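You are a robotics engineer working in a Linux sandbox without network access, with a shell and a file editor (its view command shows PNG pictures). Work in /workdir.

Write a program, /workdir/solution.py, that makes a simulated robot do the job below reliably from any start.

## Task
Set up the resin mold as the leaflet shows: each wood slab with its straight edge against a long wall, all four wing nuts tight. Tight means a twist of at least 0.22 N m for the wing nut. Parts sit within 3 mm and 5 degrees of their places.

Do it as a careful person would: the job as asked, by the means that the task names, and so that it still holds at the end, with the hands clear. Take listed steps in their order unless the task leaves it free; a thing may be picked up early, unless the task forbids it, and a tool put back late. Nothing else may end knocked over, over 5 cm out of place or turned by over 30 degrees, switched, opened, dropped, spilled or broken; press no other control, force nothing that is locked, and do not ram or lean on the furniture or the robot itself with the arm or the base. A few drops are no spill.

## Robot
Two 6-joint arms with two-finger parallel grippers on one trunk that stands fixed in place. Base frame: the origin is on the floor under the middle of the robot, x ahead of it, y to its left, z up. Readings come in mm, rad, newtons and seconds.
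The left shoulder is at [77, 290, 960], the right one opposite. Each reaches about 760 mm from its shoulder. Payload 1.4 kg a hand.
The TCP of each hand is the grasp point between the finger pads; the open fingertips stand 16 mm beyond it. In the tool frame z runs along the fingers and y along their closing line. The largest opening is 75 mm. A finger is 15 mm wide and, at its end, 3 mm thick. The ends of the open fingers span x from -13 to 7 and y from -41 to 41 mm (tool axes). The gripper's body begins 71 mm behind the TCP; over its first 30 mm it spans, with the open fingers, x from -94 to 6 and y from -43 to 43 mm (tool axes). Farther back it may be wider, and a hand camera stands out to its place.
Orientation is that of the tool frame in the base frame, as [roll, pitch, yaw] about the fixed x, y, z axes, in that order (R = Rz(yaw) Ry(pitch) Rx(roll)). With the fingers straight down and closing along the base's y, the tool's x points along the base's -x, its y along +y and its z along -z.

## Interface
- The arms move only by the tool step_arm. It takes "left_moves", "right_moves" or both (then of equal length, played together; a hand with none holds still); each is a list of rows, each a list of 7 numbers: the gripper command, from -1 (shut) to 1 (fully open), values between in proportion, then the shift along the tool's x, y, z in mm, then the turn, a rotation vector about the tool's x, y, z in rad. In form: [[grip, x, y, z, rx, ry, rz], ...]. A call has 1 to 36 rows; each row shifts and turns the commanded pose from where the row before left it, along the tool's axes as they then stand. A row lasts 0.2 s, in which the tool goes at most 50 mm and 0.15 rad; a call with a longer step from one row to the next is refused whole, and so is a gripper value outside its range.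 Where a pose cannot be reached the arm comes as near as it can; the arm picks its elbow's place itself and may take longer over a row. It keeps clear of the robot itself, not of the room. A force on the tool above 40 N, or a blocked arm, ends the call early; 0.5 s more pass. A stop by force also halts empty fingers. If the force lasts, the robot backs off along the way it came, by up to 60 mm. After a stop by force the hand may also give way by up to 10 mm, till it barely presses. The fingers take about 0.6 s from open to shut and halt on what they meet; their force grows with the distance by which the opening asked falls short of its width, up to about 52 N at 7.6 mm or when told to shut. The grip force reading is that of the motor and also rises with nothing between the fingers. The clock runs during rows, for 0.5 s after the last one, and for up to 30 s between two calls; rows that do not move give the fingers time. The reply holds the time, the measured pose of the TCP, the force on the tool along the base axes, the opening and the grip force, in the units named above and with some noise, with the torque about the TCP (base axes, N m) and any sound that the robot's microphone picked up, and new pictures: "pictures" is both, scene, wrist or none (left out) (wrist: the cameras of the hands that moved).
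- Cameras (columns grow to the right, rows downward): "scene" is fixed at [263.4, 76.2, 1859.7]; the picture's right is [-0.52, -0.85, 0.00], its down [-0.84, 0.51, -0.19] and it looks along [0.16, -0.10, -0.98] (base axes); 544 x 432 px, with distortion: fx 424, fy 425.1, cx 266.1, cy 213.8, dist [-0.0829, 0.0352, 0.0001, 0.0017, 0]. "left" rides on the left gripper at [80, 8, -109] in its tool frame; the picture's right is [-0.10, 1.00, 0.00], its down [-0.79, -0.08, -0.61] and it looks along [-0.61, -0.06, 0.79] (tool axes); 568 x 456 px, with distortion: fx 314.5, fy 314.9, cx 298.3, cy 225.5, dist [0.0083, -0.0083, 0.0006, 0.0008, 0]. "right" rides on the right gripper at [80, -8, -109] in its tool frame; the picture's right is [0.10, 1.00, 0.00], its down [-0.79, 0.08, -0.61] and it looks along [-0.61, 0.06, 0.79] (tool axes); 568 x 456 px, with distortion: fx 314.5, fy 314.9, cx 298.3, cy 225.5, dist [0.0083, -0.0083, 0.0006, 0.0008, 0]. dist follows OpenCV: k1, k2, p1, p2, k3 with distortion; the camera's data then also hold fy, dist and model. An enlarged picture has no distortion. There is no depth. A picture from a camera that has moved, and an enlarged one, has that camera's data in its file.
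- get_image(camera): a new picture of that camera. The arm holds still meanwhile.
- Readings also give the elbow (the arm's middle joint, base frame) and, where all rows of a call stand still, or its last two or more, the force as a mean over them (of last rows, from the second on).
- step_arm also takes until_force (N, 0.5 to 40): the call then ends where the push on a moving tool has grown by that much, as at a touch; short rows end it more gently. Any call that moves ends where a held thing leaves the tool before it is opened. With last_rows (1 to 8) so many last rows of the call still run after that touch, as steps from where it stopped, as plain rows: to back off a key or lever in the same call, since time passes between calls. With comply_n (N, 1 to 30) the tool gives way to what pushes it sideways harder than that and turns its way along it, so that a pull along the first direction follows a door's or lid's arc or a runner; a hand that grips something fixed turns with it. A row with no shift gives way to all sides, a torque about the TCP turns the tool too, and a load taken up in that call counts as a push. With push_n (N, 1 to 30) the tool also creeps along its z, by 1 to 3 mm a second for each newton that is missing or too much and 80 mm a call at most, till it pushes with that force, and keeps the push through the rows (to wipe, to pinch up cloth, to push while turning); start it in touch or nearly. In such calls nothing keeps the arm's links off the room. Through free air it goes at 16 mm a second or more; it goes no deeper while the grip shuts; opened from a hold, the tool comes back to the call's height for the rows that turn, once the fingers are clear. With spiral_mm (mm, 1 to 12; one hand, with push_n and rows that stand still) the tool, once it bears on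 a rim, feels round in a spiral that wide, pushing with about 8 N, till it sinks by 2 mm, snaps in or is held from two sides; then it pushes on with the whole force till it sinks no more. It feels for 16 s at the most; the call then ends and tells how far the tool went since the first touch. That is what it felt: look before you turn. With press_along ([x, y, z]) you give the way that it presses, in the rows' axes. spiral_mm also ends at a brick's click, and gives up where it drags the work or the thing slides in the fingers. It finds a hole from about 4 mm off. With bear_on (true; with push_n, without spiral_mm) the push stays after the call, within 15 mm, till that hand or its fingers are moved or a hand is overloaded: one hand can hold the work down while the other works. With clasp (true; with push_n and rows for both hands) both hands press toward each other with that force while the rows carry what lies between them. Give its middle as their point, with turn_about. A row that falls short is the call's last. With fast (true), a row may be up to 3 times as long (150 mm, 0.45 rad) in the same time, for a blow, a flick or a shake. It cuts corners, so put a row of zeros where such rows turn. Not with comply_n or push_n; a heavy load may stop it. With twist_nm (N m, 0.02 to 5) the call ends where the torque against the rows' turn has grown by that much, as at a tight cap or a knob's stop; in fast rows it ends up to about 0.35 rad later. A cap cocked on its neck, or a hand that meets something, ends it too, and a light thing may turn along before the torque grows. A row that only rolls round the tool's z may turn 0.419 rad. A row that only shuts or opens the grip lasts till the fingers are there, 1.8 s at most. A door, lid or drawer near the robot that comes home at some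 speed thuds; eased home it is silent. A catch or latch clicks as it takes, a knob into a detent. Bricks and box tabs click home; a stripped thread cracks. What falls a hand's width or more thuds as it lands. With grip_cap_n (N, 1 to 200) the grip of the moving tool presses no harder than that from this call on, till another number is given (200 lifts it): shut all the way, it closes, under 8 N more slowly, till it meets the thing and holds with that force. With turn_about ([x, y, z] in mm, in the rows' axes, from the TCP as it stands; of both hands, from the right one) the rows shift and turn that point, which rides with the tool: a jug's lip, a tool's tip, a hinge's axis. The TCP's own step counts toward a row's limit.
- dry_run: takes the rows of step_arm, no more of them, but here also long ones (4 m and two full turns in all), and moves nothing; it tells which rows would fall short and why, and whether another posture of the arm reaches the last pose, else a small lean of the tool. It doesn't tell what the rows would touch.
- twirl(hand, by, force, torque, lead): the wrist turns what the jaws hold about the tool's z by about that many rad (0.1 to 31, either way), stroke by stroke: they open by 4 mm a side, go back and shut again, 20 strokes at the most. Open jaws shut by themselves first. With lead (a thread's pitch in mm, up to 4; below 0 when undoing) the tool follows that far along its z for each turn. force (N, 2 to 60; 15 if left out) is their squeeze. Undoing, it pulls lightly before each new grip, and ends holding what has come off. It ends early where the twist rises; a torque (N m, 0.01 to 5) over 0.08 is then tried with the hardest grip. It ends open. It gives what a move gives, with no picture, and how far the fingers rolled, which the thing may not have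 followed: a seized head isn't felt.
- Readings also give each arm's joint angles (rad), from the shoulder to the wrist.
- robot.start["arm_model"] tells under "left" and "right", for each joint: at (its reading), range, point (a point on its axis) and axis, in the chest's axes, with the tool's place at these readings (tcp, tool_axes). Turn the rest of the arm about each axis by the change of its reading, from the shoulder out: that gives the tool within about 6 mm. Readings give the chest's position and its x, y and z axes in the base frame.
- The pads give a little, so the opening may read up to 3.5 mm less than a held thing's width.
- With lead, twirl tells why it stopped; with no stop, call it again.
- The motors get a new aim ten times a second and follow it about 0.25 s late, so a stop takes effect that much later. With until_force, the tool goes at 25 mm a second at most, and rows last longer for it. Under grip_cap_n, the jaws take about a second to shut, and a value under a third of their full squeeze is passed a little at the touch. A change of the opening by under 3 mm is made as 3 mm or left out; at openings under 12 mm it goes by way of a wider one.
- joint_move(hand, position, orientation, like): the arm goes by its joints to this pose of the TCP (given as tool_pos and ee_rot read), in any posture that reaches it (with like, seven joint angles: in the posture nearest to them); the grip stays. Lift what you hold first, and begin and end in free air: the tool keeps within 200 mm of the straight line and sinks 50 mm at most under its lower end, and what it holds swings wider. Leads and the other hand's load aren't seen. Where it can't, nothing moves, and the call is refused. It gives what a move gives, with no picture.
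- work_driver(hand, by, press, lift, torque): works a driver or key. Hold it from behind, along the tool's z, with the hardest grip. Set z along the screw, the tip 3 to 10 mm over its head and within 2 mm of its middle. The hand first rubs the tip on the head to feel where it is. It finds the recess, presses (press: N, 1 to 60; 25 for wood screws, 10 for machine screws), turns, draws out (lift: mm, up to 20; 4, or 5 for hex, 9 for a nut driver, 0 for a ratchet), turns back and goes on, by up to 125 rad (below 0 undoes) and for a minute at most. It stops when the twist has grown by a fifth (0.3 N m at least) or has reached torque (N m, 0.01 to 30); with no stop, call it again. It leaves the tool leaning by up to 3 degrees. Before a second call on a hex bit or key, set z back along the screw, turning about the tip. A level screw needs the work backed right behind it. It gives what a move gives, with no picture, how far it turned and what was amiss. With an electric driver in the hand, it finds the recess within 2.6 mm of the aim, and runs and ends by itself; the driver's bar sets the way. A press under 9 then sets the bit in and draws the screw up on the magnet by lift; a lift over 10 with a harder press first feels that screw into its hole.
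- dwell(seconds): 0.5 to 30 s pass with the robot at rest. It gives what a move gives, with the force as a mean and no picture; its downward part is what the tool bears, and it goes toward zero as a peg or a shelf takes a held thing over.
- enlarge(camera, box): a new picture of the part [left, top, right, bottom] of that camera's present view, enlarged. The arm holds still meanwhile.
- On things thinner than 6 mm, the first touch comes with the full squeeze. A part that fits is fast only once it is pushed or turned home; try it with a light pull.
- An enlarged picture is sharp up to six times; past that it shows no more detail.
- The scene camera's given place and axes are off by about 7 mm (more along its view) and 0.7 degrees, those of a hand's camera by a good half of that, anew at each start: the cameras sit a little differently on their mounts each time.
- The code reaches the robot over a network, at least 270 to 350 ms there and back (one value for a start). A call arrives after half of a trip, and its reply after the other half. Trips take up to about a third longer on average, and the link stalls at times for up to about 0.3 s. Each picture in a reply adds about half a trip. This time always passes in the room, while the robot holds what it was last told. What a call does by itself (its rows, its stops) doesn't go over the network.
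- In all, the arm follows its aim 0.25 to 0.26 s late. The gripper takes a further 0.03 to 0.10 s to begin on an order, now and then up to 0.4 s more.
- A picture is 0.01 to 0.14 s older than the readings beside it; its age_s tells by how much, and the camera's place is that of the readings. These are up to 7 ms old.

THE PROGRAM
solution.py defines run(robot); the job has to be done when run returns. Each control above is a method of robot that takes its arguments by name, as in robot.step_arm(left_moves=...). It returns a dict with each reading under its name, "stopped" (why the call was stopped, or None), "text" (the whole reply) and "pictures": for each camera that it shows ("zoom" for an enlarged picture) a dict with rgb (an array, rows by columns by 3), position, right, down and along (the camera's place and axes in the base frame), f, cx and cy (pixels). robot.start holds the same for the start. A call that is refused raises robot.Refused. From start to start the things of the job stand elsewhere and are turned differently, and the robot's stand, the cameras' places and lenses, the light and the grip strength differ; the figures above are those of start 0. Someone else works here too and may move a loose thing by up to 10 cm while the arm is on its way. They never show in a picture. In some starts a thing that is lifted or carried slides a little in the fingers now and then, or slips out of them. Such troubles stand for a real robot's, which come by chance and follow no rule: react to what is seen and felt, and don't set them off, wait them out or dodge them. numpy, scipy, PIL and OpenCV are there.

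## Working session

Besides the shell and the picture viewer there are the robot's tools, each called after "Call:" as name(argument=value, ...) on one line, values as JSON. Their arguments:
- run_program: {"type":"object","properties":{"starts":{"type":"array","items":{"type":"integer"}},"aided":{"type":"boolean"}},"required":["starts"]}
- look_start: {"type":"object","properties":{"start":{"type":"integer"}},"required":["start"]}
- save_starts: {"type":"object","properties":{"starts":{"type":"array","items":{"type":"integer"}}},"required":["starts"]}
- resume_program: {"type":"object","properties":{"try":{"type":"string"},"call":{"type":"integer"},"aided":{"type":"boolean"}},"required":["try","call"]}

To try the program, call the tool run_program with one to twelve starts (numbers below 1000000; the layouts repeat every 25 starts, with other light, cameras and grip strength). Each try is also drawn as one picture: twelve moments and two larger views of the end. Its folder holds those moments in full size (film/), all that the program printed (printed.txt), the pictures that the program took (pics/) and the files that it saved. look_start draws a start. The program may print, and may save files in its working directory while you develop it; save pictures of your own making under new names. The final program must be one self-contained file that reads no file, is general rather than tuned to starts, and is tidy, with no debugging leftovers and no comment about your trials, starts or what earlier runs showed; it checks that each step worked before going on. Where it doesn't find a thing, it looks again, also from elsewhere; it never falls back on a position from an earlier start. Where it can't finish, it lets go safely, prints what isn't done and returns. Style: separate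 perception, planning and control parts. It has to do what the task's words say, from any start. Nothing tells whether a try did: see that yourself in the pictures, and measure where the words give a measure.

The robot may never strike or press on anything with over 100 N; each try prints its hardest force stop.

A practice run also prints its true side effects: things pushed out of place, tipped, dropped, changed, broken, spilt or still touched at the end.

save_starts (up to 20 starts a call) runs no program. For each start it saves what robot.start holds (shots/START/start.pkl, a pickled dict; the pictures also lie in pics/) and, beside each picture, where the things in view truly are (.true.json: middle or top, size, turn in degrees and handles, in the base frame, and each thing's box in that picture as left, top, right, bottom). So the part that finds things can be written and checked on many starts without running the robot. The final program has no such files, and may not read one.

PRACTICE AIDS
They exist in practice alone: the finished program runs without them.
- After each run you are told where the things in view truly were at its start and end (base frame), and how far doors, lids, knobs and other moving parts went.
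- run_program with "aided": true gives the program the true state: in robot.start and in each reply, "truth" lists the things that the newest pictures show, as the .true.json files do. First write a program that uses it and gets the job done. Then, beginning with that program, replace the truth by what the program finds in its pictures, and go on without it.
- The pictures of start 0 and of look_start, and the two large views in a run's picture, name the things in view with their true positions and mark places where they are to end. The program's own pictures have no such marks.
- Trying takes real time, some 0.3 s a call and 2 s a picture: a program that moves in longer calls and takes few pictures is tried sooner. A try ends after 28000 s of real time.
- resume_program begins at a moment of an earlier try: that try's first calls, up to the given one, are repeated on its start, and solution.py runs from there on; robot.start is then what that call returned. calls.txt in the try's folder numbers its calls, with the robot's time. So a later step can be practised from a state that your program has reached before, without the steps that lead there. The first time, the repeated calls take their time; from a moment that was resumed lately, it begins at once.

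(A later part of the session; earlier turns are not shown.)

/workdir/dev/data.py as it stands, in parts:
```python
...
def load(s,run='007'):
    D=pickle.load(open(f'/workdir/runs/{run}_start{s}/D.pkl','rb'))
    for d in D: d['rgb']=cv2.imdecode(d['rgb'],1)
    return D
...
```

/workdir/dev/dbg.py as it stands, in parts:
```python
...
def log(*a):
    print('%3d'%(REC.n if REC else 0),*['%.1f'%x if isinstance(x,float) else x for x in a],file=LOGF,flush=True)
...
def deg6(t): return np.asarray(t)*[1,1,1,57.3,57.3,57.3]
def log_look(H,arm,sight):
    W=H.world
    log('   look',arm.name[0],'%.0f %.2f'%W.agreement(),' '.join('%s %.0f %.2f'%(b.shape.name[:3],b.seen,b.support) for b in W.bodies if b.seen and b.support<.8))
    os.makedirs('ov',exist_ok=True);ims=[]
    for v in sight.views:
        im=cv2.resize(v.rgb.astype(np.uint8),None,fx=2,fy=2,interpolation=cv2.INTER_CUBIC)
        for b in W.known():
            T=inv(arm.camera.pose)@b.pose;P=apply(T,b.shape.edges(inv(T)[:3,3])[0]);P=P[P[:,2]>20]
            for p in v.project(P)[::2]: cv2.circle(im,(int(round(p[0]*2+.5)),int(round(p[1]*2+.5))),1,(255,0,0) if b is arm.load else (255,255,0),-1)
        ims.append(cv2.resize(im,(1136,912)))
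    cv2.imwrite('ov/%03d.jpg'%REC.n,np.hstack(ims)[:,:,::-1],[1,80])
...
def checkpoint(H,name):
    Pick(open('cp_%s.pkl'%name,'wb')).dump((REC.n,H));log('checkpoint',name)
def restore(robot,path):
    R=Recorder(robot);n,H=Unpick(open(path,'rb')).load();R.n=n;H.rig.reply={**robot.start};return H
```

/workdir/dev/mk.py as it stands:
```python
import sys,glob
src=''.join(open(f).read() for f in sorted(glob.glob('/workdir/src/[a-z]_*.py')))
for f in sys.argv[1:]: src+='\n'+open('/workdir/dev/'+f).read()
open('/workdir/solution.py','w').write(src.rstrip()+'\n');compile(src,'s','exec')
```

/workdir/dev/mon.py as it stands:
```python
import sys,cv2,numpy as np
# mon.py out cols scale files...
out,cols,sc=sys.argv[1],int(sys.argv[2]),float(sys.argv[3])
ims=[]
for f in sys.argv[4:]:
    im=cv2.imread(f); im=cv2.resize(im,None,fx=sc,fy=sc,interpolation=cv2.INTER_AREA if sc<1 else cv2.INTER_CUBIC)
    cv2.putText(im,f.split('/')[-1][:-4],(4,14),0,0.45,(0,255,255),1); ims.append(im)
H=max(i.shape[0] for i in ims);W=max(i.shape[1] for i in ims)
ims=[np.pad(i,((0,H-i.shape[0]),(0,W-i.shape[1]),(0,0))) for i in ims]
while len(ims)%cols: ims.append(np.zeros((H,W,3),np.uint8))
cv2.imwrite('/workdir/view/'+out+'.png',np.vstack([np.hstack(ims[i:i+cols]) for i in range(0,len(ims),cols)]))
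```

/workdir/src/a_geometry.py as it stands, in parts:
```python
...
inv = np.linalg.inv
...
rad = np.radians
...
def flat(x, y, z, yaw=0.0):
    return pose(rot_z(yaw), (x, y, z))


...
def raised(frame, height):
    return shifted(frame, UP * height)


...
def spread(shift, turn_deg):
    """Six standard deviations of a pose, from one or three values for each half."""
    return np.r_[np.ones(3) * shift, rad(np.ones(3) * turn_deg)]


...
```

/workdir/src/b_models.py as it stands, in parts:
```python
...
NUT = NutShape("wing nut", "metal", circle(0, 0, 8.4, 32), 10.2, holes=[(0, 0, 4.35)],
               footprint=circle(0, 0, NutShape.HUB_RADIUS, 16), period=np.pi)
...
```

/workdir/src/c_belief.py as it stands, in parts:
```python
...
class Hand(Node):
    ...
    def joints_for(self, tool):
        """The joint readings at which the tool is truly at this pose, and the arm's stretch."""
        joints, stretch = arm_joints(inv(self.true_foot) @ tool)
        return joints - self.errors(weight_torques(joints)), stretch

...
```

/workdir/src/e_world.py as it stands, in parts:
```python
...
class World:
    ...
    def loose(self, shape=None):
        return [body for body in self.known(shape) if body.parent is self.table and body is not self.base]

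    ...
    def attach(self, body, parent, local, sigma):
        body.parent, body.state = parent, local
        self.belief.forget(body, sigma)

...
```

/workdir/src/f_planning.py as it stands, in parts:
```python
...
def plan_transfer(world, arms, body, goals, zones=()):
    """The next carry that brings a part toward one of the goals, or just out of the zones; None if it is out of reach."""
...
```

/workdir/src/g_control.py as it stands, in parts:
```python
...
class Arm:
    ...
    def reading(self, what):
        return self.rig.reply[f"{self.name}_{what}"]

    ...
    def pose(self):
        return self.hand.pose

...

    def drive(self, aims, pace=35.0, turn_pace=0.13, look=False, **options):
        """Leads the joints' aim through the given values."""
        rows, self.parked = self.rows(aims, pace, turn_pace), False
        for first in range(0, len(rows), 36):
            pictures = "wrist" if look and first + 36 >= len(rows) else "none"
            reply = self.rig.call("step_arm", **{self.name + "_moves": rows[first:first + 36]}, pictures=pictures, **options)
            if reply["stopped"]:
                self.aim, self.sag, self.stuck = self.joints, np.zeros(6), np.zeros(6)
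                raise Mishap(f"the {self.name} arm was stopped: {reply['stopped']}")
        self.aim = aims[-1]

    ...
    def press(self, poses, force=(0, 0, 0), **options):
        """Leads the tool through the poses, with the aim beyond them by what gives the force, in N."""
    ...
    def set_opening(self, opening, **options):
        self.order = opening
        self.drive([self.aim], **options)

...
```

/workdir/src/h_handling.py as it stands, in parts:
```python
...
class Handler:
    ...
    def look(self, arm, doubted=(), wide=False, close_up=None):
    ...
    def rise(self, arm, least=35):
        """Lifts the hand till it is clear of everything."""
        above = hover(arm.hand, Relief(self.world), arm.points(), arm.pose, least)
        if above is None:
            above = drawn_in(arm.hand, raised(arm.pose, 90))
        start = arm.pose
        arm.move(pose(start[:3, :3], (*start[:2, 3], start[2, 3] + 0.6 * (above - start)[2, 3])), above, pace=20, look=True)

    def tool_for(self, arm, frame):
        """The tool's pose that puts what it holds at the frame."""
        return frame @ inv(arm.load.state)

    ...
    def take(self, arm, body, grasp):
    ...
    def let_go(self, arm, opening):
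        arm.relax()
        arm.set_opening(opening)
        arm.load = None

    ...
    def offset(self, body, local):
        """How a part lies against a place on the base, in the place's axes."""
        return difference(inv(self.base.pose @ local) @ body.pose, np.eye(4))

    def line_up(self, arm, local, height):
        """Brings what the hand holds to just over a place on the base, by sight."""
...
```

```bash
cd /workdir; for d in runs/011*; do echo $d; tail -n +11 $d/log.txt; done
```

```text
runs/011_start1
 20 lost [] 340.0 [577.4 153.8 737.6]
 20 checkpoint seen
 20 plan long wall left True 0.2 [496.4 153.7 752.6]
 21    look l 699 1.00 
 23   reach [ 1.4 -1.8 -1.4  0.  -0.1 -0.1]
 24   shut 21.8 21.6
 25    look l 663 0.99 
 25   held [ 1.  -0.1 -0.4  0.   0.1  0.1]
 25 checkpoint 025
 26    look l 567 0.96 
 27    look l 567 0.94 
 27   line [-1.2  0.1 -0.8 -0.   0.1  0. ]
 28    look l 567 0.95 
 28   line [-0.2  0.1 -1.8 -0.2  0.3 -0. ]
 29   work [ -0.3  -0.3 -10.1  -0.6   0.3  -0.3]
 30   home [-1.3  0.3  1.1  0.3  0.4  0.3]
 33    look l 695 0.85 mol 217 0.65 win 67 0.80
 33 mounted [ 0.   0.3  0.  -0.   0.   0.3] 1.0
 33 plan short wall left False 3.0 [434. 360. 736.]
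 34    look l 586 0.88 sho 178 0.75 sho 43 0.73
 36   reach [-0.9  0.5  0.5 -0.   0.2  0.1]
 37   shut 11.2 12.0
 38    look l 602 0.93 sho 52 0.77
 38   held [ 0.1  0.1  0.9  0.1 -0.6 -0.1]
 39    look l 656 0.97 
 41   down [ 0.4 -0.3  1.5  0.  -0.1 -0.2]
 44    look l 819 0.97 
 44 plan short wall left False 2.7 [456.  385.  736.8]
 45    look l 688 0.88 sho 180 0.67
 47   reach [ 0.4  0.5  1.3  0.1 -0.1  0. ]
 48   shut 11.2 12.0
 49    look l 643 0.95 
 49   held [ 0.4  0.   1.3 -0.  -1.3 -0.3]
 50    look l 837 0.99 
 52   down [-0.3 -0.4  0.7  0.   0.2 -0.2]
 55    look l 994 0.98 
 55 checkpoint staged
 56    look l 481 0.86 mol 197 0.75 win 72 0.71
 59   reach [-0.9  2.8 -0.5  0.1  0.2  0.1]
 60   tow [-135.2    1.     0. ] 4.0 [ 0.   0.  -0.  -0.1] [-0.3, 0.5, 1.3]
 61   tow [-97.2   3.8  -0. ] 6.7 [-0.4  0.9  4.4  0.6] [7.2, 1.1, 0.5]
 62   tow [-50.2   3.9  -0. ] 8.2 [-0.5  1.3  4.5  0.6] [7.8, 0.1, -0.4]
 63   tow [-9.9  3.5 -0. ] 9.4 [-0.3  0.5  2.  -0.3] [8.5, -1.5, 1.3]
 64   tow [ 2.5 -0.3 -0. ] 9.1 [-0.2 -0.1 -0.2 -0.3] [6.6, -3.3, 2.6]
 67    look l 597 0.83 mol 203 0.63 wal 69 0.80
 67   towed [ 3.1 -2.7  0.2 -0.1 -0.2 -0.1] [444.5 151.8 737.2]
 67 checkpoint towed
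runs/011_start6
 19 lost [] 334.0 [571.9  47.6 741.2]
 19 checkpoint seen
 19 plan long wall left True 0.4 [490.9  47.8 756.2]
 20    look l 777 0.98 
 22   reach [ 1.9  1.1  0.7  0.1 -0.4  0.2]
 23   shut 21.4 21.6
 24    look l 752 0.99 
 24   held [ 0.1 -0.1  0.  -0.   0.  -0.1]
 24 checkpoint 024
 25    look l 489 0.90 sho 141 0.77
 26    look l 490 0.92 sho 40 0.74
 26   line [-0.   1.1 -1.1  0.2  0.2  0.1]
 27   work [ -0.5  -1.  -12.9  -0.8   0.5  -0.4]
 28   home [-1.1  0.3 -0.4 -0.2  0.3 -0.2]
 31    look l 640 0.79 mol 203 0.58 sho 152 0.77 sho 35 0.65
 31 mounted [ 0.1  0.4  0.  -0.   0.  -0.1] 1.0
 31 plan short wall left False 2.6 [406.  260.  741.2]
 32    look l 507 0.86 sho 187 0.63
 34   reach [-0.1 -0.5  0.2 -0.1 -0.1  0.1]
 35   shut 11.1 12.0
 36    look l 472 0.97 
 36   held [ 0.7 -0.2 -0.6 -0.2  0.3  0.2]
 37    look l 439 0.98 
 39   down [-1.2 -0.4  1.5 -0.   0.1  0. ]
 42    look l 688 0.96 win 19 0.69
 42 plan short wall right False 2.4 [ 384.  -190.   741.5]
 44    look r 707 0.97 
 46   reach [ 1.2 -0.4 -2.3  0.  -0.1 -0.1]
 47   shut 11.2 12.0
 48    look r 630 0.95 
 48   held [ 0.  -0.3 -1.6 -0.2  1.  -0.4]
 49    look r 488 0.99 
 51   down [-1.1 -0.9  4.9 -0.3  0.6 -0.1]
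 54    look r 582 0.85 sho 192 0.58
 54 checkpoint staged
 56    look l 445 0.84 mol 185 0.61
 58   reach [ 0.4  0.4 -2.5  0.3  0.1 -0.2]
 60   tow [-134.3    0.    -0. ] 4.0 [-0. -0.  0. -0.] [1.3, -0.4, 1.6]
 61   tow [-93.4   2.6  -0. ] 6.3 [-0.6  0.9  3.5 -0.7] [5.7, 0.2, -0.8]
 62   tow [-44.9   3.9  -0. ] 7.7 [-0.6  1.5  3.3 -0.9] [6.9, 0.5, -0.3]
 63   tow [-4.8  2.5 -0. ] 8.3 [-0.2  0.9  0.6 -0.8] [7.3, -0.4, -0.3]
 66    look l 540 0.79 mol 194 0.43
 66   towed [ 1.7  1.6 -0.7  0.9  0.6  0.4] [444.9  47.2 741.8]
 66 checkpoint towed
```

```bash
cd /workdir; python - <<'E'
import cv2,numpy as np
f=cv2.imread('runs/011_start6/film.png');print(f.shape)
H=f.shape[0];b=f[int(H*.58):];b=cv2.resize(b,(1476,int(b.shape[0]*1476/b.shape[1])))
o=np.hstack([cv2.resize(cv2.imread('runs/011_start6/ov/%s.jpg'%n),(738,592)) for n in ('066','054')])
cv2.imwrite('view/a.png',np.vstack([b,o]))
E
```

```text
(1000, 1280, 3)
```

View /workdir/view/a.png

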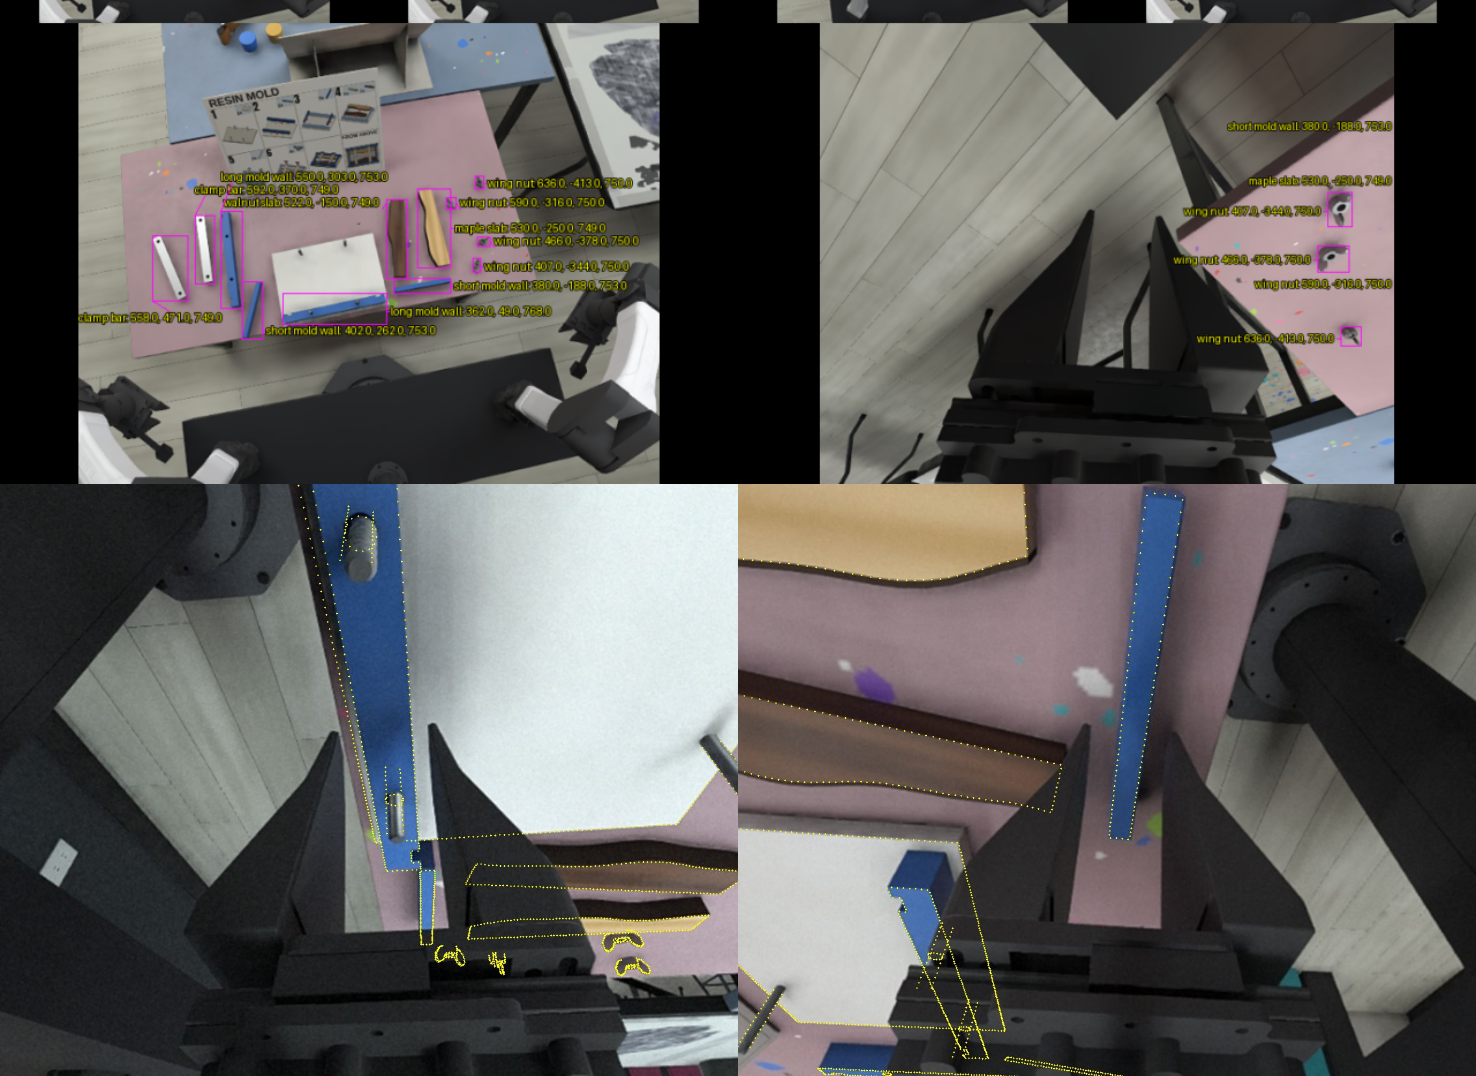

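```bash
cd /workdir; cat > dev/x4.py <<'E'
def run(robot):
    H=restore(robot,'/workdir/runs/011_start6/cp_towed.pkl');W=H.world
    nut=min(W.loose(NUT),key=lambda b:b.pose[0,3]);local0=flat(60,-81,65)
    R=H.arms[1]
    p=plan_transfer(W,[R],nut,[H.base.pose@local0@flat(0,0,0,a) for a in rad(np.arange(0,360,15))])
    log(p.final,p.cost);arm=p.arm
    H.take(arm,nut,p.grasp)
    # start with the roll such that a clockwise half turn fits
    best=min((local0@flat(0,0,0,a) for a in rad(np.arange(0,360,5))),key=lambda l:abs(arm.hand.joints_for(H.tool_for(arm,H.base.pose@l))[0][5]-rad(95)))
    local=best
    H.line_up(arm,local,4);H.look(arm,close_up=nut.pose[:3,3]);log('fine',deg6(H.offset(nut,local)))
    checkpoint(H,'over');pickle.dump(local,open('local.pkl','wb'))
    P=H.base.pose@local
    arm.press([H.tool_for(arm,raised(P,z)) for z in (2,0,-1,-2,-2)],(0,0,-3),look=True);log('down',deg6(H.offset(nut,local)),arm.opening)
    H.look(arm,close_up=nut.pose[:3,3]);log('seen',deg6(H.offset(nut,local)))
    checkpoint(H,'on')
    for k in range(3):
        arm.press([H.tool_for(arm,raised(P,-2)@flat(0,0,0,-rad(60*k+a))) for a in range(10,61,10)],(0,0,-3),look=True,turn_pace=.2)
        log('turn',deg6(H.offset(nut,local)),arm.opening,arm.reading('ft_torque')*100,arm.reading('wrist_force'))
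    H.look(arm,close_up=nut.pose[:3,3]);log('seen',deg6(H.offset(nut,local)))
    log(H.rig.reply['text'])
    T=arm.pose;arm.press([T],(0,0,3));log('pull',deg6(H.offset(nut,local)))
    arm.press([T],(0,0,0));fr=nut.pose
    H.let_go(arm,48);W.attach(nut,H.base,inv(H.base.pose)@fr,spread(2,5));H.rise(arm,20);H.look(arm,close_up=nut.pose[:3,3]);log('left',deg6(H.offset(nut,local)),nut.support)
E
sed -i 's/and b.support<.8))/and b.support<.7))/' dev/dbg.py; sed -i 's/def drive(self, aims, pace=35.0, turn_pace=0.13/def drive(self, aims, pace=35.0, turn_pace=0.13/' src/g_control.py; sed -i 's/turn_pace=.2)/turn_pace=.14)/' dev/x4.py; python dev/mk.py dbg.py x4.py
```

```text
(no output)
```

Call:
resume_program(try="011_start6", call=66)

```text
start 6: the program ran to its end; ended at 231 s after 25 calls; force stops 0; side effects: none; picture: runs/012_start6/film.png
truly, at the start (base frame, mm): long mold wall middle [527.0, 261.0, 753.0], turned -1.0 degrees; short mold wall middle [391.0, 107.0, 753.0], turned -174.0 degrees; walnut slab middle [522.0, -150.0, 749.0], turned -10.0 degrees; clamp bar middle [592.0, 370.0, 749.0], turned -89.0 degrees; long mold wall middle [550.0, 303.0, 753.0], turned -1.0 degrees; short mold wall middle [374.0, -79.0, 753.0], turned -1.0 degrees; maple slab middle [530.0, -250.0, 749.0], turned 0.0 degrees; clamp bar middle [558.0, 471.0, 749.0], turned -73.0 degrees; wing nut middle [466.0, -378.0, 750.0], turned -70.0 degrees; wing nut middle [407.0, -344.0, 750.0], turned 148.0 degrees; wing nut middle [590.0, -316.0, 750.0], turned 22.0 degrees; wing nut middle [636.0, -413.0, 750.0], turned -176.0 degrees; mold base middle [570.0, 50.0, 772.0], turned -90.0 degrees
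truly, at the end (base frame, mm): long mold wall middle [362.0, 49.0, 768.0], turned -89.0 degrees; short mold wall middle [402.0, 262.0, 753.0], turned -112.0 degrees; walnut slab middle [522.0, -150.0, 749.0], turned -10.0 degrees; clamp bar middle [592.0, 370.0, 749.0], turned -89.0 degrees; long mold wall middle [550.0, 303.0, 753.0], turned -1.0 degrees; short mold wall middle [380.0, -188.0, 753.0], turned 0.0 degrees; maple slab middle [530.0, -250.0, 749.0], turned 0.0 degrees; clamp bar middle [558.0, 471.0, 749.0], turned -73.0 degrees; wing nut middle [466.0, -378.0, 750.0], turned -70.0 degrees; wing nut middle [364.0, -12.0, 808.0], turned 144.0 degrees; wing nut middle [590.0, -316.0, 750.0], turned 22.0 degrees; wing nut middle [636.0, -413.0, 750.0], turned -176.0 degrees; mold base middle [444.0, 50.0, 772.0], turned -89.0 degrees; mold leaflet middle [819.0, 50.0, 873.0], turned -90.0 degrees
```

```bash
cd /workdir; d=$(ls -d runs/* | tail -1); echo $d; cat $d/log.txt; ls $d/ov
```

```text
runs/012_start6
 66 True 0.0
 68    look r 454 0.95 
 71   reach [-0.6  0.8  1.4 -0.   0.1 -0. ]
 72   shut 16.8 17.8
 73    look r 450 0.94 
 73   held [-0.3  0.2 -0.4  0.1 -0.3 -0.1]
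 74    look r 541 0.88 
 75    look r 536 0.88 
 75   line [-0.8 -1.5 -3.2 -0.7 -0.1  0.2]
 76    look r 536 0.88 
 76   line [ 1.2 -0.6 -3.3 -0.3 -0.2 -0.1]
 77    look r 540 0.90 
 77   line [ 1.2  0.8  0.6  0.3 -0.2 -0.1]
 78    look r 539 0.89 
 78   line [ 0.9 -0.7  0.7 -0.1 -0.1 -0.1]
 79    look r 922 0.92 
 79 fine [ 1.2 -0.7  5.1 -0.3  0.2  0.3]
 79 checkpoint over
 80 down [ 0.4 -1.4  0.2 -0.4 -0.1 -0.3] 16.7
 81    look r 894 0.92 
 81 seen [ 0.6 -1.3  0.7 -0.4 -0.3  0. ]
 81 checkpoint on
 82 turn [  1.7   0.4  -5.7  -0.2  -0.1 -59.7] 16.7 [0.09, -0.28, 0.03, 0.09, -0.28, 0.03, 0.09, -0.28, 0.03, 0.09, -0.28, 0.03, 0.09, -0.28, 0.03, 0.09, -0.28, 0.03, 0.09, -0.28, 0.03, 0.09, -0.28, 0.03, 0.09, -0.28, 0.03, 0.09, -0.28, 0.03, 0.09, -0.28, 0.03, 0.09, -0.28, 0.03, 0.09, -0.28, 0.03, 0.09, -0.28, 0.03, 0.09, -0.28, 0.03, 0.09, -0.28, 0.03, 0.09, -0.28, 0.03, 0.09, -0.28, 0.03, 0.09, -0.28, 0.03, 0.09, -0.28, 0.03, 0.09, -0.28, 0.03, 0.09, -0.28, 0.03, 0.09, -0.28, 0.03, 0.09, -0.28, 0.03, 0.09, -0.28, 0.03, 0.09, -0.28, 0.03, 0.09, -0.28, 0.03, 0.09, -0.28, 0.03, 0.09, -0.28, 0.03, 0.09, -0.28, 0.03, 0.09, -0.28, 0.03, 0.09, -0.28, 0.03, 0.09, -0.28, 0.03, 0.09, -0.28, 0.03, 0.09, -0.28, 0.03, 0.09, -0.28, 0.03, 0.09, -0.28, 0.03, 0.09, -0.28, 0.03, 0.09, -0.28, 0.03, 0.09, -0.28, 0.03, 0.09, -0.28, 0.03, 0.09, -0.28, 0.03, 0.09, -0.28, 0.03, 0.09, -0.28, 0.03, 0.09, -0.28, 0.03, 0.09, -0.28, 0.03, 0.09, -0.28, 0.03, 0.09, -0.28, 0.03, 0.09, -0.28, 0.03, 0.09, -0.28, 0.03, 0.09, -0.28, 0.03, 0.09, -0.28, 0.03, 0.09, -0.28, 0.03, 0.09, -0.28, 0.03, 0.09, -0.28, 0.03, 0.09, -0.28, 0.03, 0.09, -0.28, 0.03, 0.09, -0.28, 0.03, 0.09, -0.28, 0.03, 0.09, -0.28, 0.03, 0.09, -0.28, 0.03, 0.09, -0.28, 0.03, 0.09, -0.28, 0.03, 0.09, -0.28, 0.03, 0.09, -0.28, 0.03, 0.09, -0.28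, 0.03, 0.09, -0.28, 0.03, 0.09, -0.28, 0.03, 0.09, -0.28, 0.03, 0.09, -0.28, 0.03, 0.09, -0.28, 0.03, 0.09, -0.28, 0.03, 0.09, -0.28, 0.03, 0.09, -0.28, 0.03, 0.09, -0.28, 0.03, 0.09, -0.28, 0.03, 0.09, -0.28, 0.03, 0.09, -0.28, 0.03, 0.09, -0.28, 0.03, 0.09, -0.28, 0.03, 0.09, -0.28, 0.03, 0.09, -0.28, 0.03, 0.09, -0.28, 0.03, 0.09, -0.28, 0.03, 0.09, -0.28, 0.03, 0.09, -0.28, 0.03, 0.09, -0.28, 0.03, 0.09, -0.28, 0.03, 0.09, -0.28, 0.03, 0.09, -0.28, 0.03, 0.09, -0.28, 0.03, 0.09, -0.28, 0.03, 0.09, -0.28, 0.03, 0.09, -0.28, 0.03, 0.09, -0.28, 0.03, 0.09, -0.28, 0.03, 0.09, -0.28, 0.03, 0.09, -0.28, 0.03, 0.09, -0.28, 0.03, 0.09, -0.28, 0.03] [-2.4, -3.4, 2.2]
 83 turn [   2.     0.7   -5.7    0.2    0.2 -119.5] 16.7 [0.0, 0.02, 0.04, 0.0, 0.02, 0.04, 0.0, 0.02, 0.04, 0.0, 0.02, 0.04, 0.0, 0.02, 0.04, 0.0, 0.02, 0.04, 0.0, 0.02, 0.04, 0.0, 0.02, 0.04, 0.0, 0.02, 0.04, 0.0, 0.02, 0.04, 0.0, 0.02, 0.04, 0.0, 0.02, 0.04, 0.0, 0.02, 0.04, 0.0, 0.02, 0.04, 0.0, 0.02, 0.04, 0.0, 0.02, 0.04, 0.0, 0.02, 0.04, 0.0, 0.02, 0.04, 0.0, 0.02, 0.04, 0.0, 0.02, 0.04, 0.0, 0.02, 0.04, 0.0, 0.02, 0.04, 0.0, 0.02, 0.04, 0.0, 0.02, 0.04, 0.0, 0.02, 0.04, 0.0, 0.02, 0.04, 0.0, 0.02, 0.04, 0.0, 0.02, 0.04, 0.0, 0.02, 0.04, 0.0, 0.02, 0.04, 0.0, 0.02, 0.04, 0.0, 0.02, 0.04, 0.0, 0.02, 0.04, 0.0, 0.02, 0.04, 0.0, 0.02, 0.04, 0.0, 0.02, 0.04, 0.0, 0.02, 0.04, 0.0, 0.02, 0.04, 0.0, 0.02, 0.04, 0.0, 0.02, 0.04, 0.0, 0.02, 0.04, 0.0, 0.02, 0.04, 0.0, 0.02, 0.04, 0.0, 0.02, 0.04, 0.0, 0.02, 0.04, 0.0, 0.02, 0.04, 0.0, 0.02, 0.04, 0.0, 0.02, 0.04, 0.0, 0.02, 0.04, 0.0, 0.02, 0.04, 0.0, 0.02, 0.04, 0.0, 0.02, 0.04, 0.0, 0.02, 0.04, 0.0, 0.02, 0.04, 0.0, 0.02, 0.04, 0.0, 0.02, 0.04, 0.0, 0.02, 0.04, 0.0, 0.02, 0.04, 0.0, 0.02, 0.04, 0.0, 0.02, 0.04, 0.0, 0.02, 0.04, 0.0, 0.02, 0.04, 0.0, 0.02, 0.04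, 0.0, 0.02, 0.04, 0.0, 0.02, 0.04, 0.0, 0.02, 0.04, 0.0, 0.02, 0.04, 0.0, 0.02, 0.04, 0.0, 0.02, 0.04, 0.0, 0.02, 0.04, 0.0, 0.02, 0.04, 0.0, 0.02, 0.04, 0.0, 0.02, 0.04, 0.0, 0.02, 0.04, 0.0, 0.02, 0.04, 0.0, 0.02, 0.04, 0.0, 0.02, 0.04, 0.0, 0.02, 0.04, 0.0, 0.02, 0.04, 0.0, 0.02, 0.04, 0.0, 0.02, 0.04, 0.0, 0.02, 0.04, 0.0, 0.02, 0.04, 0.0, 0.02, 0.04, 0.0, 0.02, 0.04, 0.0, 0.02, 0.04, 0.0, 0.02, 0.04, 0.0, 0.02, 0.04, 0.0, 0.02, 0.04, 0.0, 0.02, 0.04, 0.0, 0.02, 0.04, 0.0, 0.02, 0.04, 0.0, 0.02, 0.04, 0.0, 0.02, 0.04, 0.0, 0.02, 0.04, 0.0, 0.02, 0.04, 0.0, 0.02, 0.04, 0.0, 0.02, 0.04, 0.0, 0.02, 0.04, 0.0, 0.02, 0.04] [-0.4, 0.3, 0.3]
 84 turn [   2.3    0.8   -5.9    0.2    0.1 -179.7] 16.7 [-0.04, -0.01, 0.02, -0.04, -0.01, 0.02, -0.04, -0.01, 0.02, -0.04, -0.01, 0.02, -0.04, -0.01, 0.02, -0.04, -0.01, 0.02, -0.04, -0.01, 0.02, -0.04, -0.01, 0.02, -0.04, -0.01, 0.02, -0.04, -0.01, 0.02, -0.04, -0.01, 0.02, -0.04, -0.01, 0.02, -0.04, -0.01, 0.02, -0.04, -0.01, 0.02, -0.04, -0.01, 0.02, -0.04, -0.01, 0.02, -0.04, -0.01, 0.02, -0.04, -0.01, 0.02, -0.04, -0.01, 0.02, -0.04, -0.01, 0.02, -0.04, -0.01, 0.02, -0.04, -0.01, 0.02, -0.04, -0.01, 0.02, -0.04, -0.01, 0.02, -0.04, -0.01, 0.02, -0.04, -0.01, 0.02, -0.04, -0.01, 0.02, -0.04, -0.01, 0.02, -0.04, -0.01, 0.02, -0.04, -0.01, 0.02, -0.04, -0.01, 0.02, -0.04, -0.01, 0.02, -0.04, -0.01, 0.02, -0.04, -0.01, 0.02, -0.04, -0.01, 0.02, -0.04, -0.01, 0.02, -0.04, -0.01, 0.02, -0.04, -0.01, 0.02, -0.04, -0.01, 0.02, -0.04, -0.01, 0.02, -0.04, -0.01, 0.02, -0.04, -0.01, 0.02, -0.04, -0.01, 0.02, -0.04, -0.01, 0.02, -0.04, -0.01, 0.02, -0.04, -0.01, 0.02, -0.04, -0.01, 0.02, -0.04, -0.01, 0.02, -0.04, -0.01, 0.02, -0.04, -0.01, 0.02, -0.04, -0.01, 0.02, -0.04, -0.01, 0.02, -0.04, -0.01, 0.02, -0.04, -0.01, 0.02, -0.04, -0.01,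 0.02, -0.04, -0.01, 0.02, -0.04, -0.01, 0.02, -0.04, -0.01, 0.02, -0.04, -0.01, 0.02, -0.04, -0.01, 0.02, -0.04, -0.01, 0.02, -0.04, -0.01, 0.02, -0.04, -0.01, 0.02, -0.04, -0.01, 0.02, -0.04, -0.01, 0.02, -0.04, -0.01, 0.02, -0.04, -0.01, 0.02, -0.04, -0.01, 0.02, -0.04, -0.01, 0.02, -0.04, -0.01, 0.02, -0.04, -0.01, 0.02, -0.04, -0.01, 0.02, -0.04, -0.01, 0.02, -0.04, -0.01, 0.02, -0.04, -0.01, 0.02, -0.04, -0.01, 0.02, -0.04, -0.01, 0.02, -0.04, -0.01, 0.02, -0.04, -0.01, 0.02, -0.04, -0.01, 0.02, -0.04, -0.01, 0.02, -0.04, -0.01, 0.02, -0.04, -0.01, 0.02, -0.04, -0.01, 0.02, -0.04, -0.01, 0.02, -0.04, -0.01, 0.02, -0.04, -0.01, 0.02, -0.04, -0.01, 0.02, -0.04, -0.01, 0.02, -0.04, -0.01, 0.02, -0.04, -0.01, 0.02, -0.04, -0.01, 0.02, -0.04, -0.01, 0.02, -0.04, -0.01, 0.02, -0.04, -0.01, 0.02, -0.04, -0.01, 0.02, -0.04, -0.01, 0.02, -0.04, -0.01, 0.02, -0.04, -0.01, 0.02, -0.04, -0.01, 0.02] [2.2, 1.6, 1.1]
 85    look r 1137 0.88 
 85 seen [   0.7    0.3   -6.2    0.1   -0.3 -179.2]
 85 clock: 222.5
left_tool_pos: [187.1, 452.4, 929.3]
left_ee_rot: [3.114, 0.021, -2.26]
left_wrist_force: [-0.2, -0.6, 0.1]
left_ft_torque: [-0.02, -0.02, 0.01]
left_grip_width: 31.6
left_finger_force: 0.1
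left_joint angles: [-0.857, -0.11, 0.0, 2.129, 1.103, 1.6, 0.024]
left_elbow: [54.2, 293.1, 1221.9]
right_tool_pos: [366.2, -16.4, 813.5]
right_ee_rot: [-3.095, 0.021, 2.496]
right_wrist_force: [2.2, 1.6, 1.1]
right_ft_torque: [-0.04, -0.01, 0.02]
right_grip_width: 16.7
right_finger_force: 57.8
right_joint angles: [0.658, 0.766, 0.0, 1.433, 0.981, 1.604, 1.304]
right_elbow: [221.1, -176.0, 1149.9]
right joints allow a turn about the tool's z of: [0.698, -3.491]
chest position: [0.0, 0.1, 960.1]
chest axes: [[1.0, 0.0, 0.0], [0.0, 1.0, 0.0], [0.0, 0.0, 1.0]]
 86 pull [   0.3    0.3   -5.9   -0.1   -0.2 -179.2]
 91    look r 1184 0.89 wal 19 0.27
 91 left [   0.1    0.6   -5.6    0.5    1.1 -178.1] 0.9
068.jpg
073.jpg
074.jpg
075.jpg
076.jpg
077.jpg
078.jpg
079.jpg
081.jpg
085.jpg
091.jpg
```

```bash
cd /workdir; d=runs/012_start6/ov; python dev/mon.py a 1 0.55 $d/079.jpg $d/085.jpg $d/091.jpg
```

```text
(no output)
```

View /workdir/view/a.png

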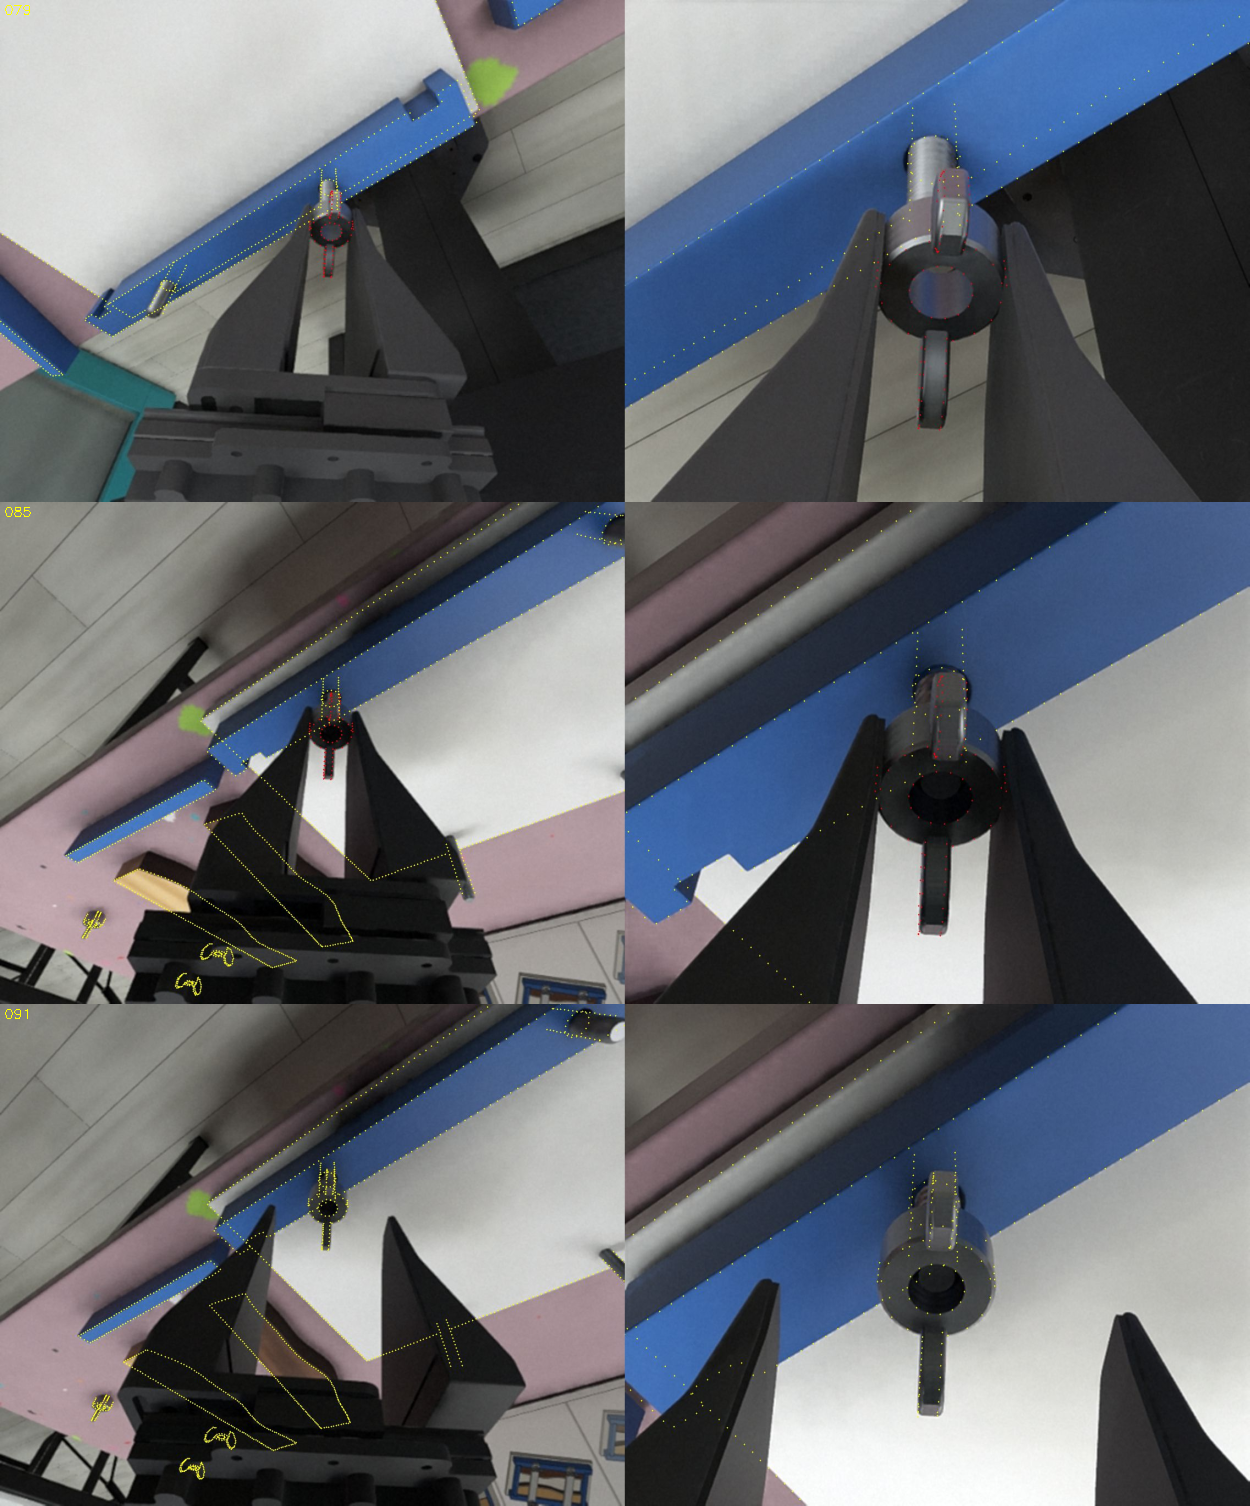

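```bash
cd /workdir; cat > dev/x5.py <<'E'
def run(robot):
    H=restore(robot,'/workdir/runs/012_start6/cp_on.pkl');W=H.world;arm=H.arms[1];nut=arm.load
    local=pickle.load(open('/workdir/runs/012_start6/local.pkl','rb'));P=H.base.pose@local;G=inv(nut.state)
    z=-5.;F=dict(fast=True,turn_pace=.3)
    def at(z,a): return raised(P,z)@flat(0,0,0,-rad(a))@G
    for k in range(40):
        try: arm.press([at(z,a) for a in range(15,181,15)],(0,0,-2),twist_nm=.15,**F)
        except Mishap as m:
            log(m,deg6(H.offset(nut,local)),np.array(arm.reading('ft_torque'))*100);break
        off=deg6(H.offset(nut,local));z=off[2];log(k,off,arm.opening,np.array(arm.reading('ft_torque'))*100)
        arm.press([at(z,180)]);arm.set_opening(54)
        if k%6==0:
            W.attach(nut,H.base,raised(local,z),spread(1,5));arm.load=None;H.look(arm,close_up=nut.pose[:3,3]);log('seen',deg6(H.offset(nut,local)),nut.support);z=H.offset(nut,local)[2]
            W.attach(nut,arm.hand,inv(G),spread(1,5));arm.load=nut
        arm.press([at(z,a) for a in range(165,-1,-15)],**F);arm.set_opening(0)
        if k==6: checkpoint(H,'six')
    checkpoint(H,'stop')
E
python dev/mk.py dbg.py x5.py
```

```text
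(no output)
```

Call:
resume_program(try="012_start6", call=81)

```text
start 6: the program ran to its end; ended at 357 s after 65 calls; force stops 0; side effects: river nut1 is still touched; picture: runs/013_start6/film.png
truly, at the start (base frame, mm): long mold wall middle [527.0, 261.0, 753.0], turned -1.0 degrees; short mold wall middle [391.0, 107.0, 753.0], turned -174.0 degrees; walnut slab middle [522.0, -150.0, 749.0], turned -10.0 degrees; clamp bar middle [592.0, 370.0, 749.0], turned -89.0 degrees; long mold wall middle [550.0, 303.0, 753.0], turned -1.0 degrees; short mold wall middle [374.0, -79.0, 753.0], turned -1.0 degrees; maple slab middle [530.0, -250.0, 749.0], turned 0.0 degrees; clamp bar middle [558.0, 471.0, 749.0], turned -73.0 degrees; wing nut middle [466.0, -378.0, 750.0], turned -70.0 degrees; wing nut middle [407.0, -344.0, 750.0], turned 148.0 degrees; wing nut middle [590.0, -316.0, 750.0], turned 22.0 degrees; wing nut middle [636.0, -413.0, 750.0], turned -176.0 degrees; mold base middle [570.0, 50.0, 772.0], turned -90.0 degrees
truly, at the end (base frame, mm): long mold wall middle [363.0, 50.0, 768.0], turned -89.0 degrees; short mold wall middle [402.0, 262.0, 753.0], turned -112.0 degrees; walnut slab middle [522.0, -150.0, 749.0], turned -10.0 degrees; clamp bar middle [592.0, 370.0, 749.0], turned -89.0 degrees; long mold wall middle [550.0, 303.0, 753.0], turned -1.0 degrees; short mold wall middle [380.0, -188.0, 753.0], turned 0.0 degrees; maple slab middle [530.0, -250.0, 749.0], turned 0.0 degrees; clamp bar middle [558.0, 471.0, 749.0], turned -73.0 degrees; wing nut middle [466.0, -378.0, 750.0], turned -70.0 degrees; wing nut middle [364.0, -11.0, 801.0], turned -37.0 degrees; wing nut middle [590.0,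 -316.0, 750.0], turned 22.0 degrees; wing nut middle [636.0, -413.0, 750.0], turned -176.0 degrees; mold base middle [444.0, 50.0, 772.0], turned -89.0 degrees; mold leaflet middle [819.0, 50.0, 873.0], turned -90.0 degrees
```

```bash
cd /workdir; d=$(ls -d runs/* | tail -1); echo $d; cut -c1-200 $d/log.txt
```

```text
runs/013_start6
 82 0 [   1.3    1.1   -5.9    0.3    0.3 -179.7] 16.7 [ 0. 19.  8.]
 86    look r 1101 0.84 mol 280 0.69 wal 12 0.14
 86 seen [ 0.2  0.5 -5.8  0.2  0.5  1.6] 0.8
 89 1 [  -0.2    0.8   -5.6   -0.2   -0.1 -179.4] 16.7 [ 0. -8.  3.]
 94 2 [  -0.     0.8   -5.3   -0.2   -0.2 -179.2] 16.7 [ 20. -16.   3.]
 99 3 [   0.3    0.9   -5.7   -0.6   -0.3 -179.5] 16.7 [ 16. -13.   6.]
104 4 [  -0.1    0.9   -5.9   -0.2    0.1 -179.6] 16.5 [0. 1. 4.]
109 5 [   0.3    1.1   -6.3   -0.1    0.1 -179.8] 16.0 [ 3.  5. -1.]
114 6 [  -0.8    1.1   -6.7   -0.2    0.3 -179.5] 15.8 [-1. 18.  8.]
118    look r 1093 0.74 mol 277 0.68 wal 12 0.35 win 57 0.60 win 384 0.59
118 seen [-0.8  0.5 -8.5 -0.4  1.5  3.6] 0.6
120 checkpoint six
121 7 [  -2.4    0.8   -8.6   -0.7   -0.1 -179.3] 15.8 [-3.  8.  6.]
126 8 [  -2.1    0.9   -9.1   -0.5    0.1 -179.2] 15.8 [-8.  9.  4.]
131 9 [  -3.2    1.1   -8.6   -0.7    0.1 -179.3] 15.6 [-30.  10.   6.]
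136 10 [  -2.4    0.9   -9.2   -0.3    0.3 -179.1] 15.6 [-17.  15.   7.]
141 11 [  -2.     0.7  -10.    -0.4   -0.3 -178.9] 15.8 [-1. -4.  2.]
146    text: stopped in row 3 (right hand): the torque grew by the amount asked; the commanded pose is now the measured one
146 the right arm was stopped: stopped in row 3 (right hand): the torque grew by the amount asked; the commanded pose is now the measured one [  2.9   0.1 -10.1  -0.   -0.3 -19. ] [  5.  -7. -15.]
146 checkpoint stop
```

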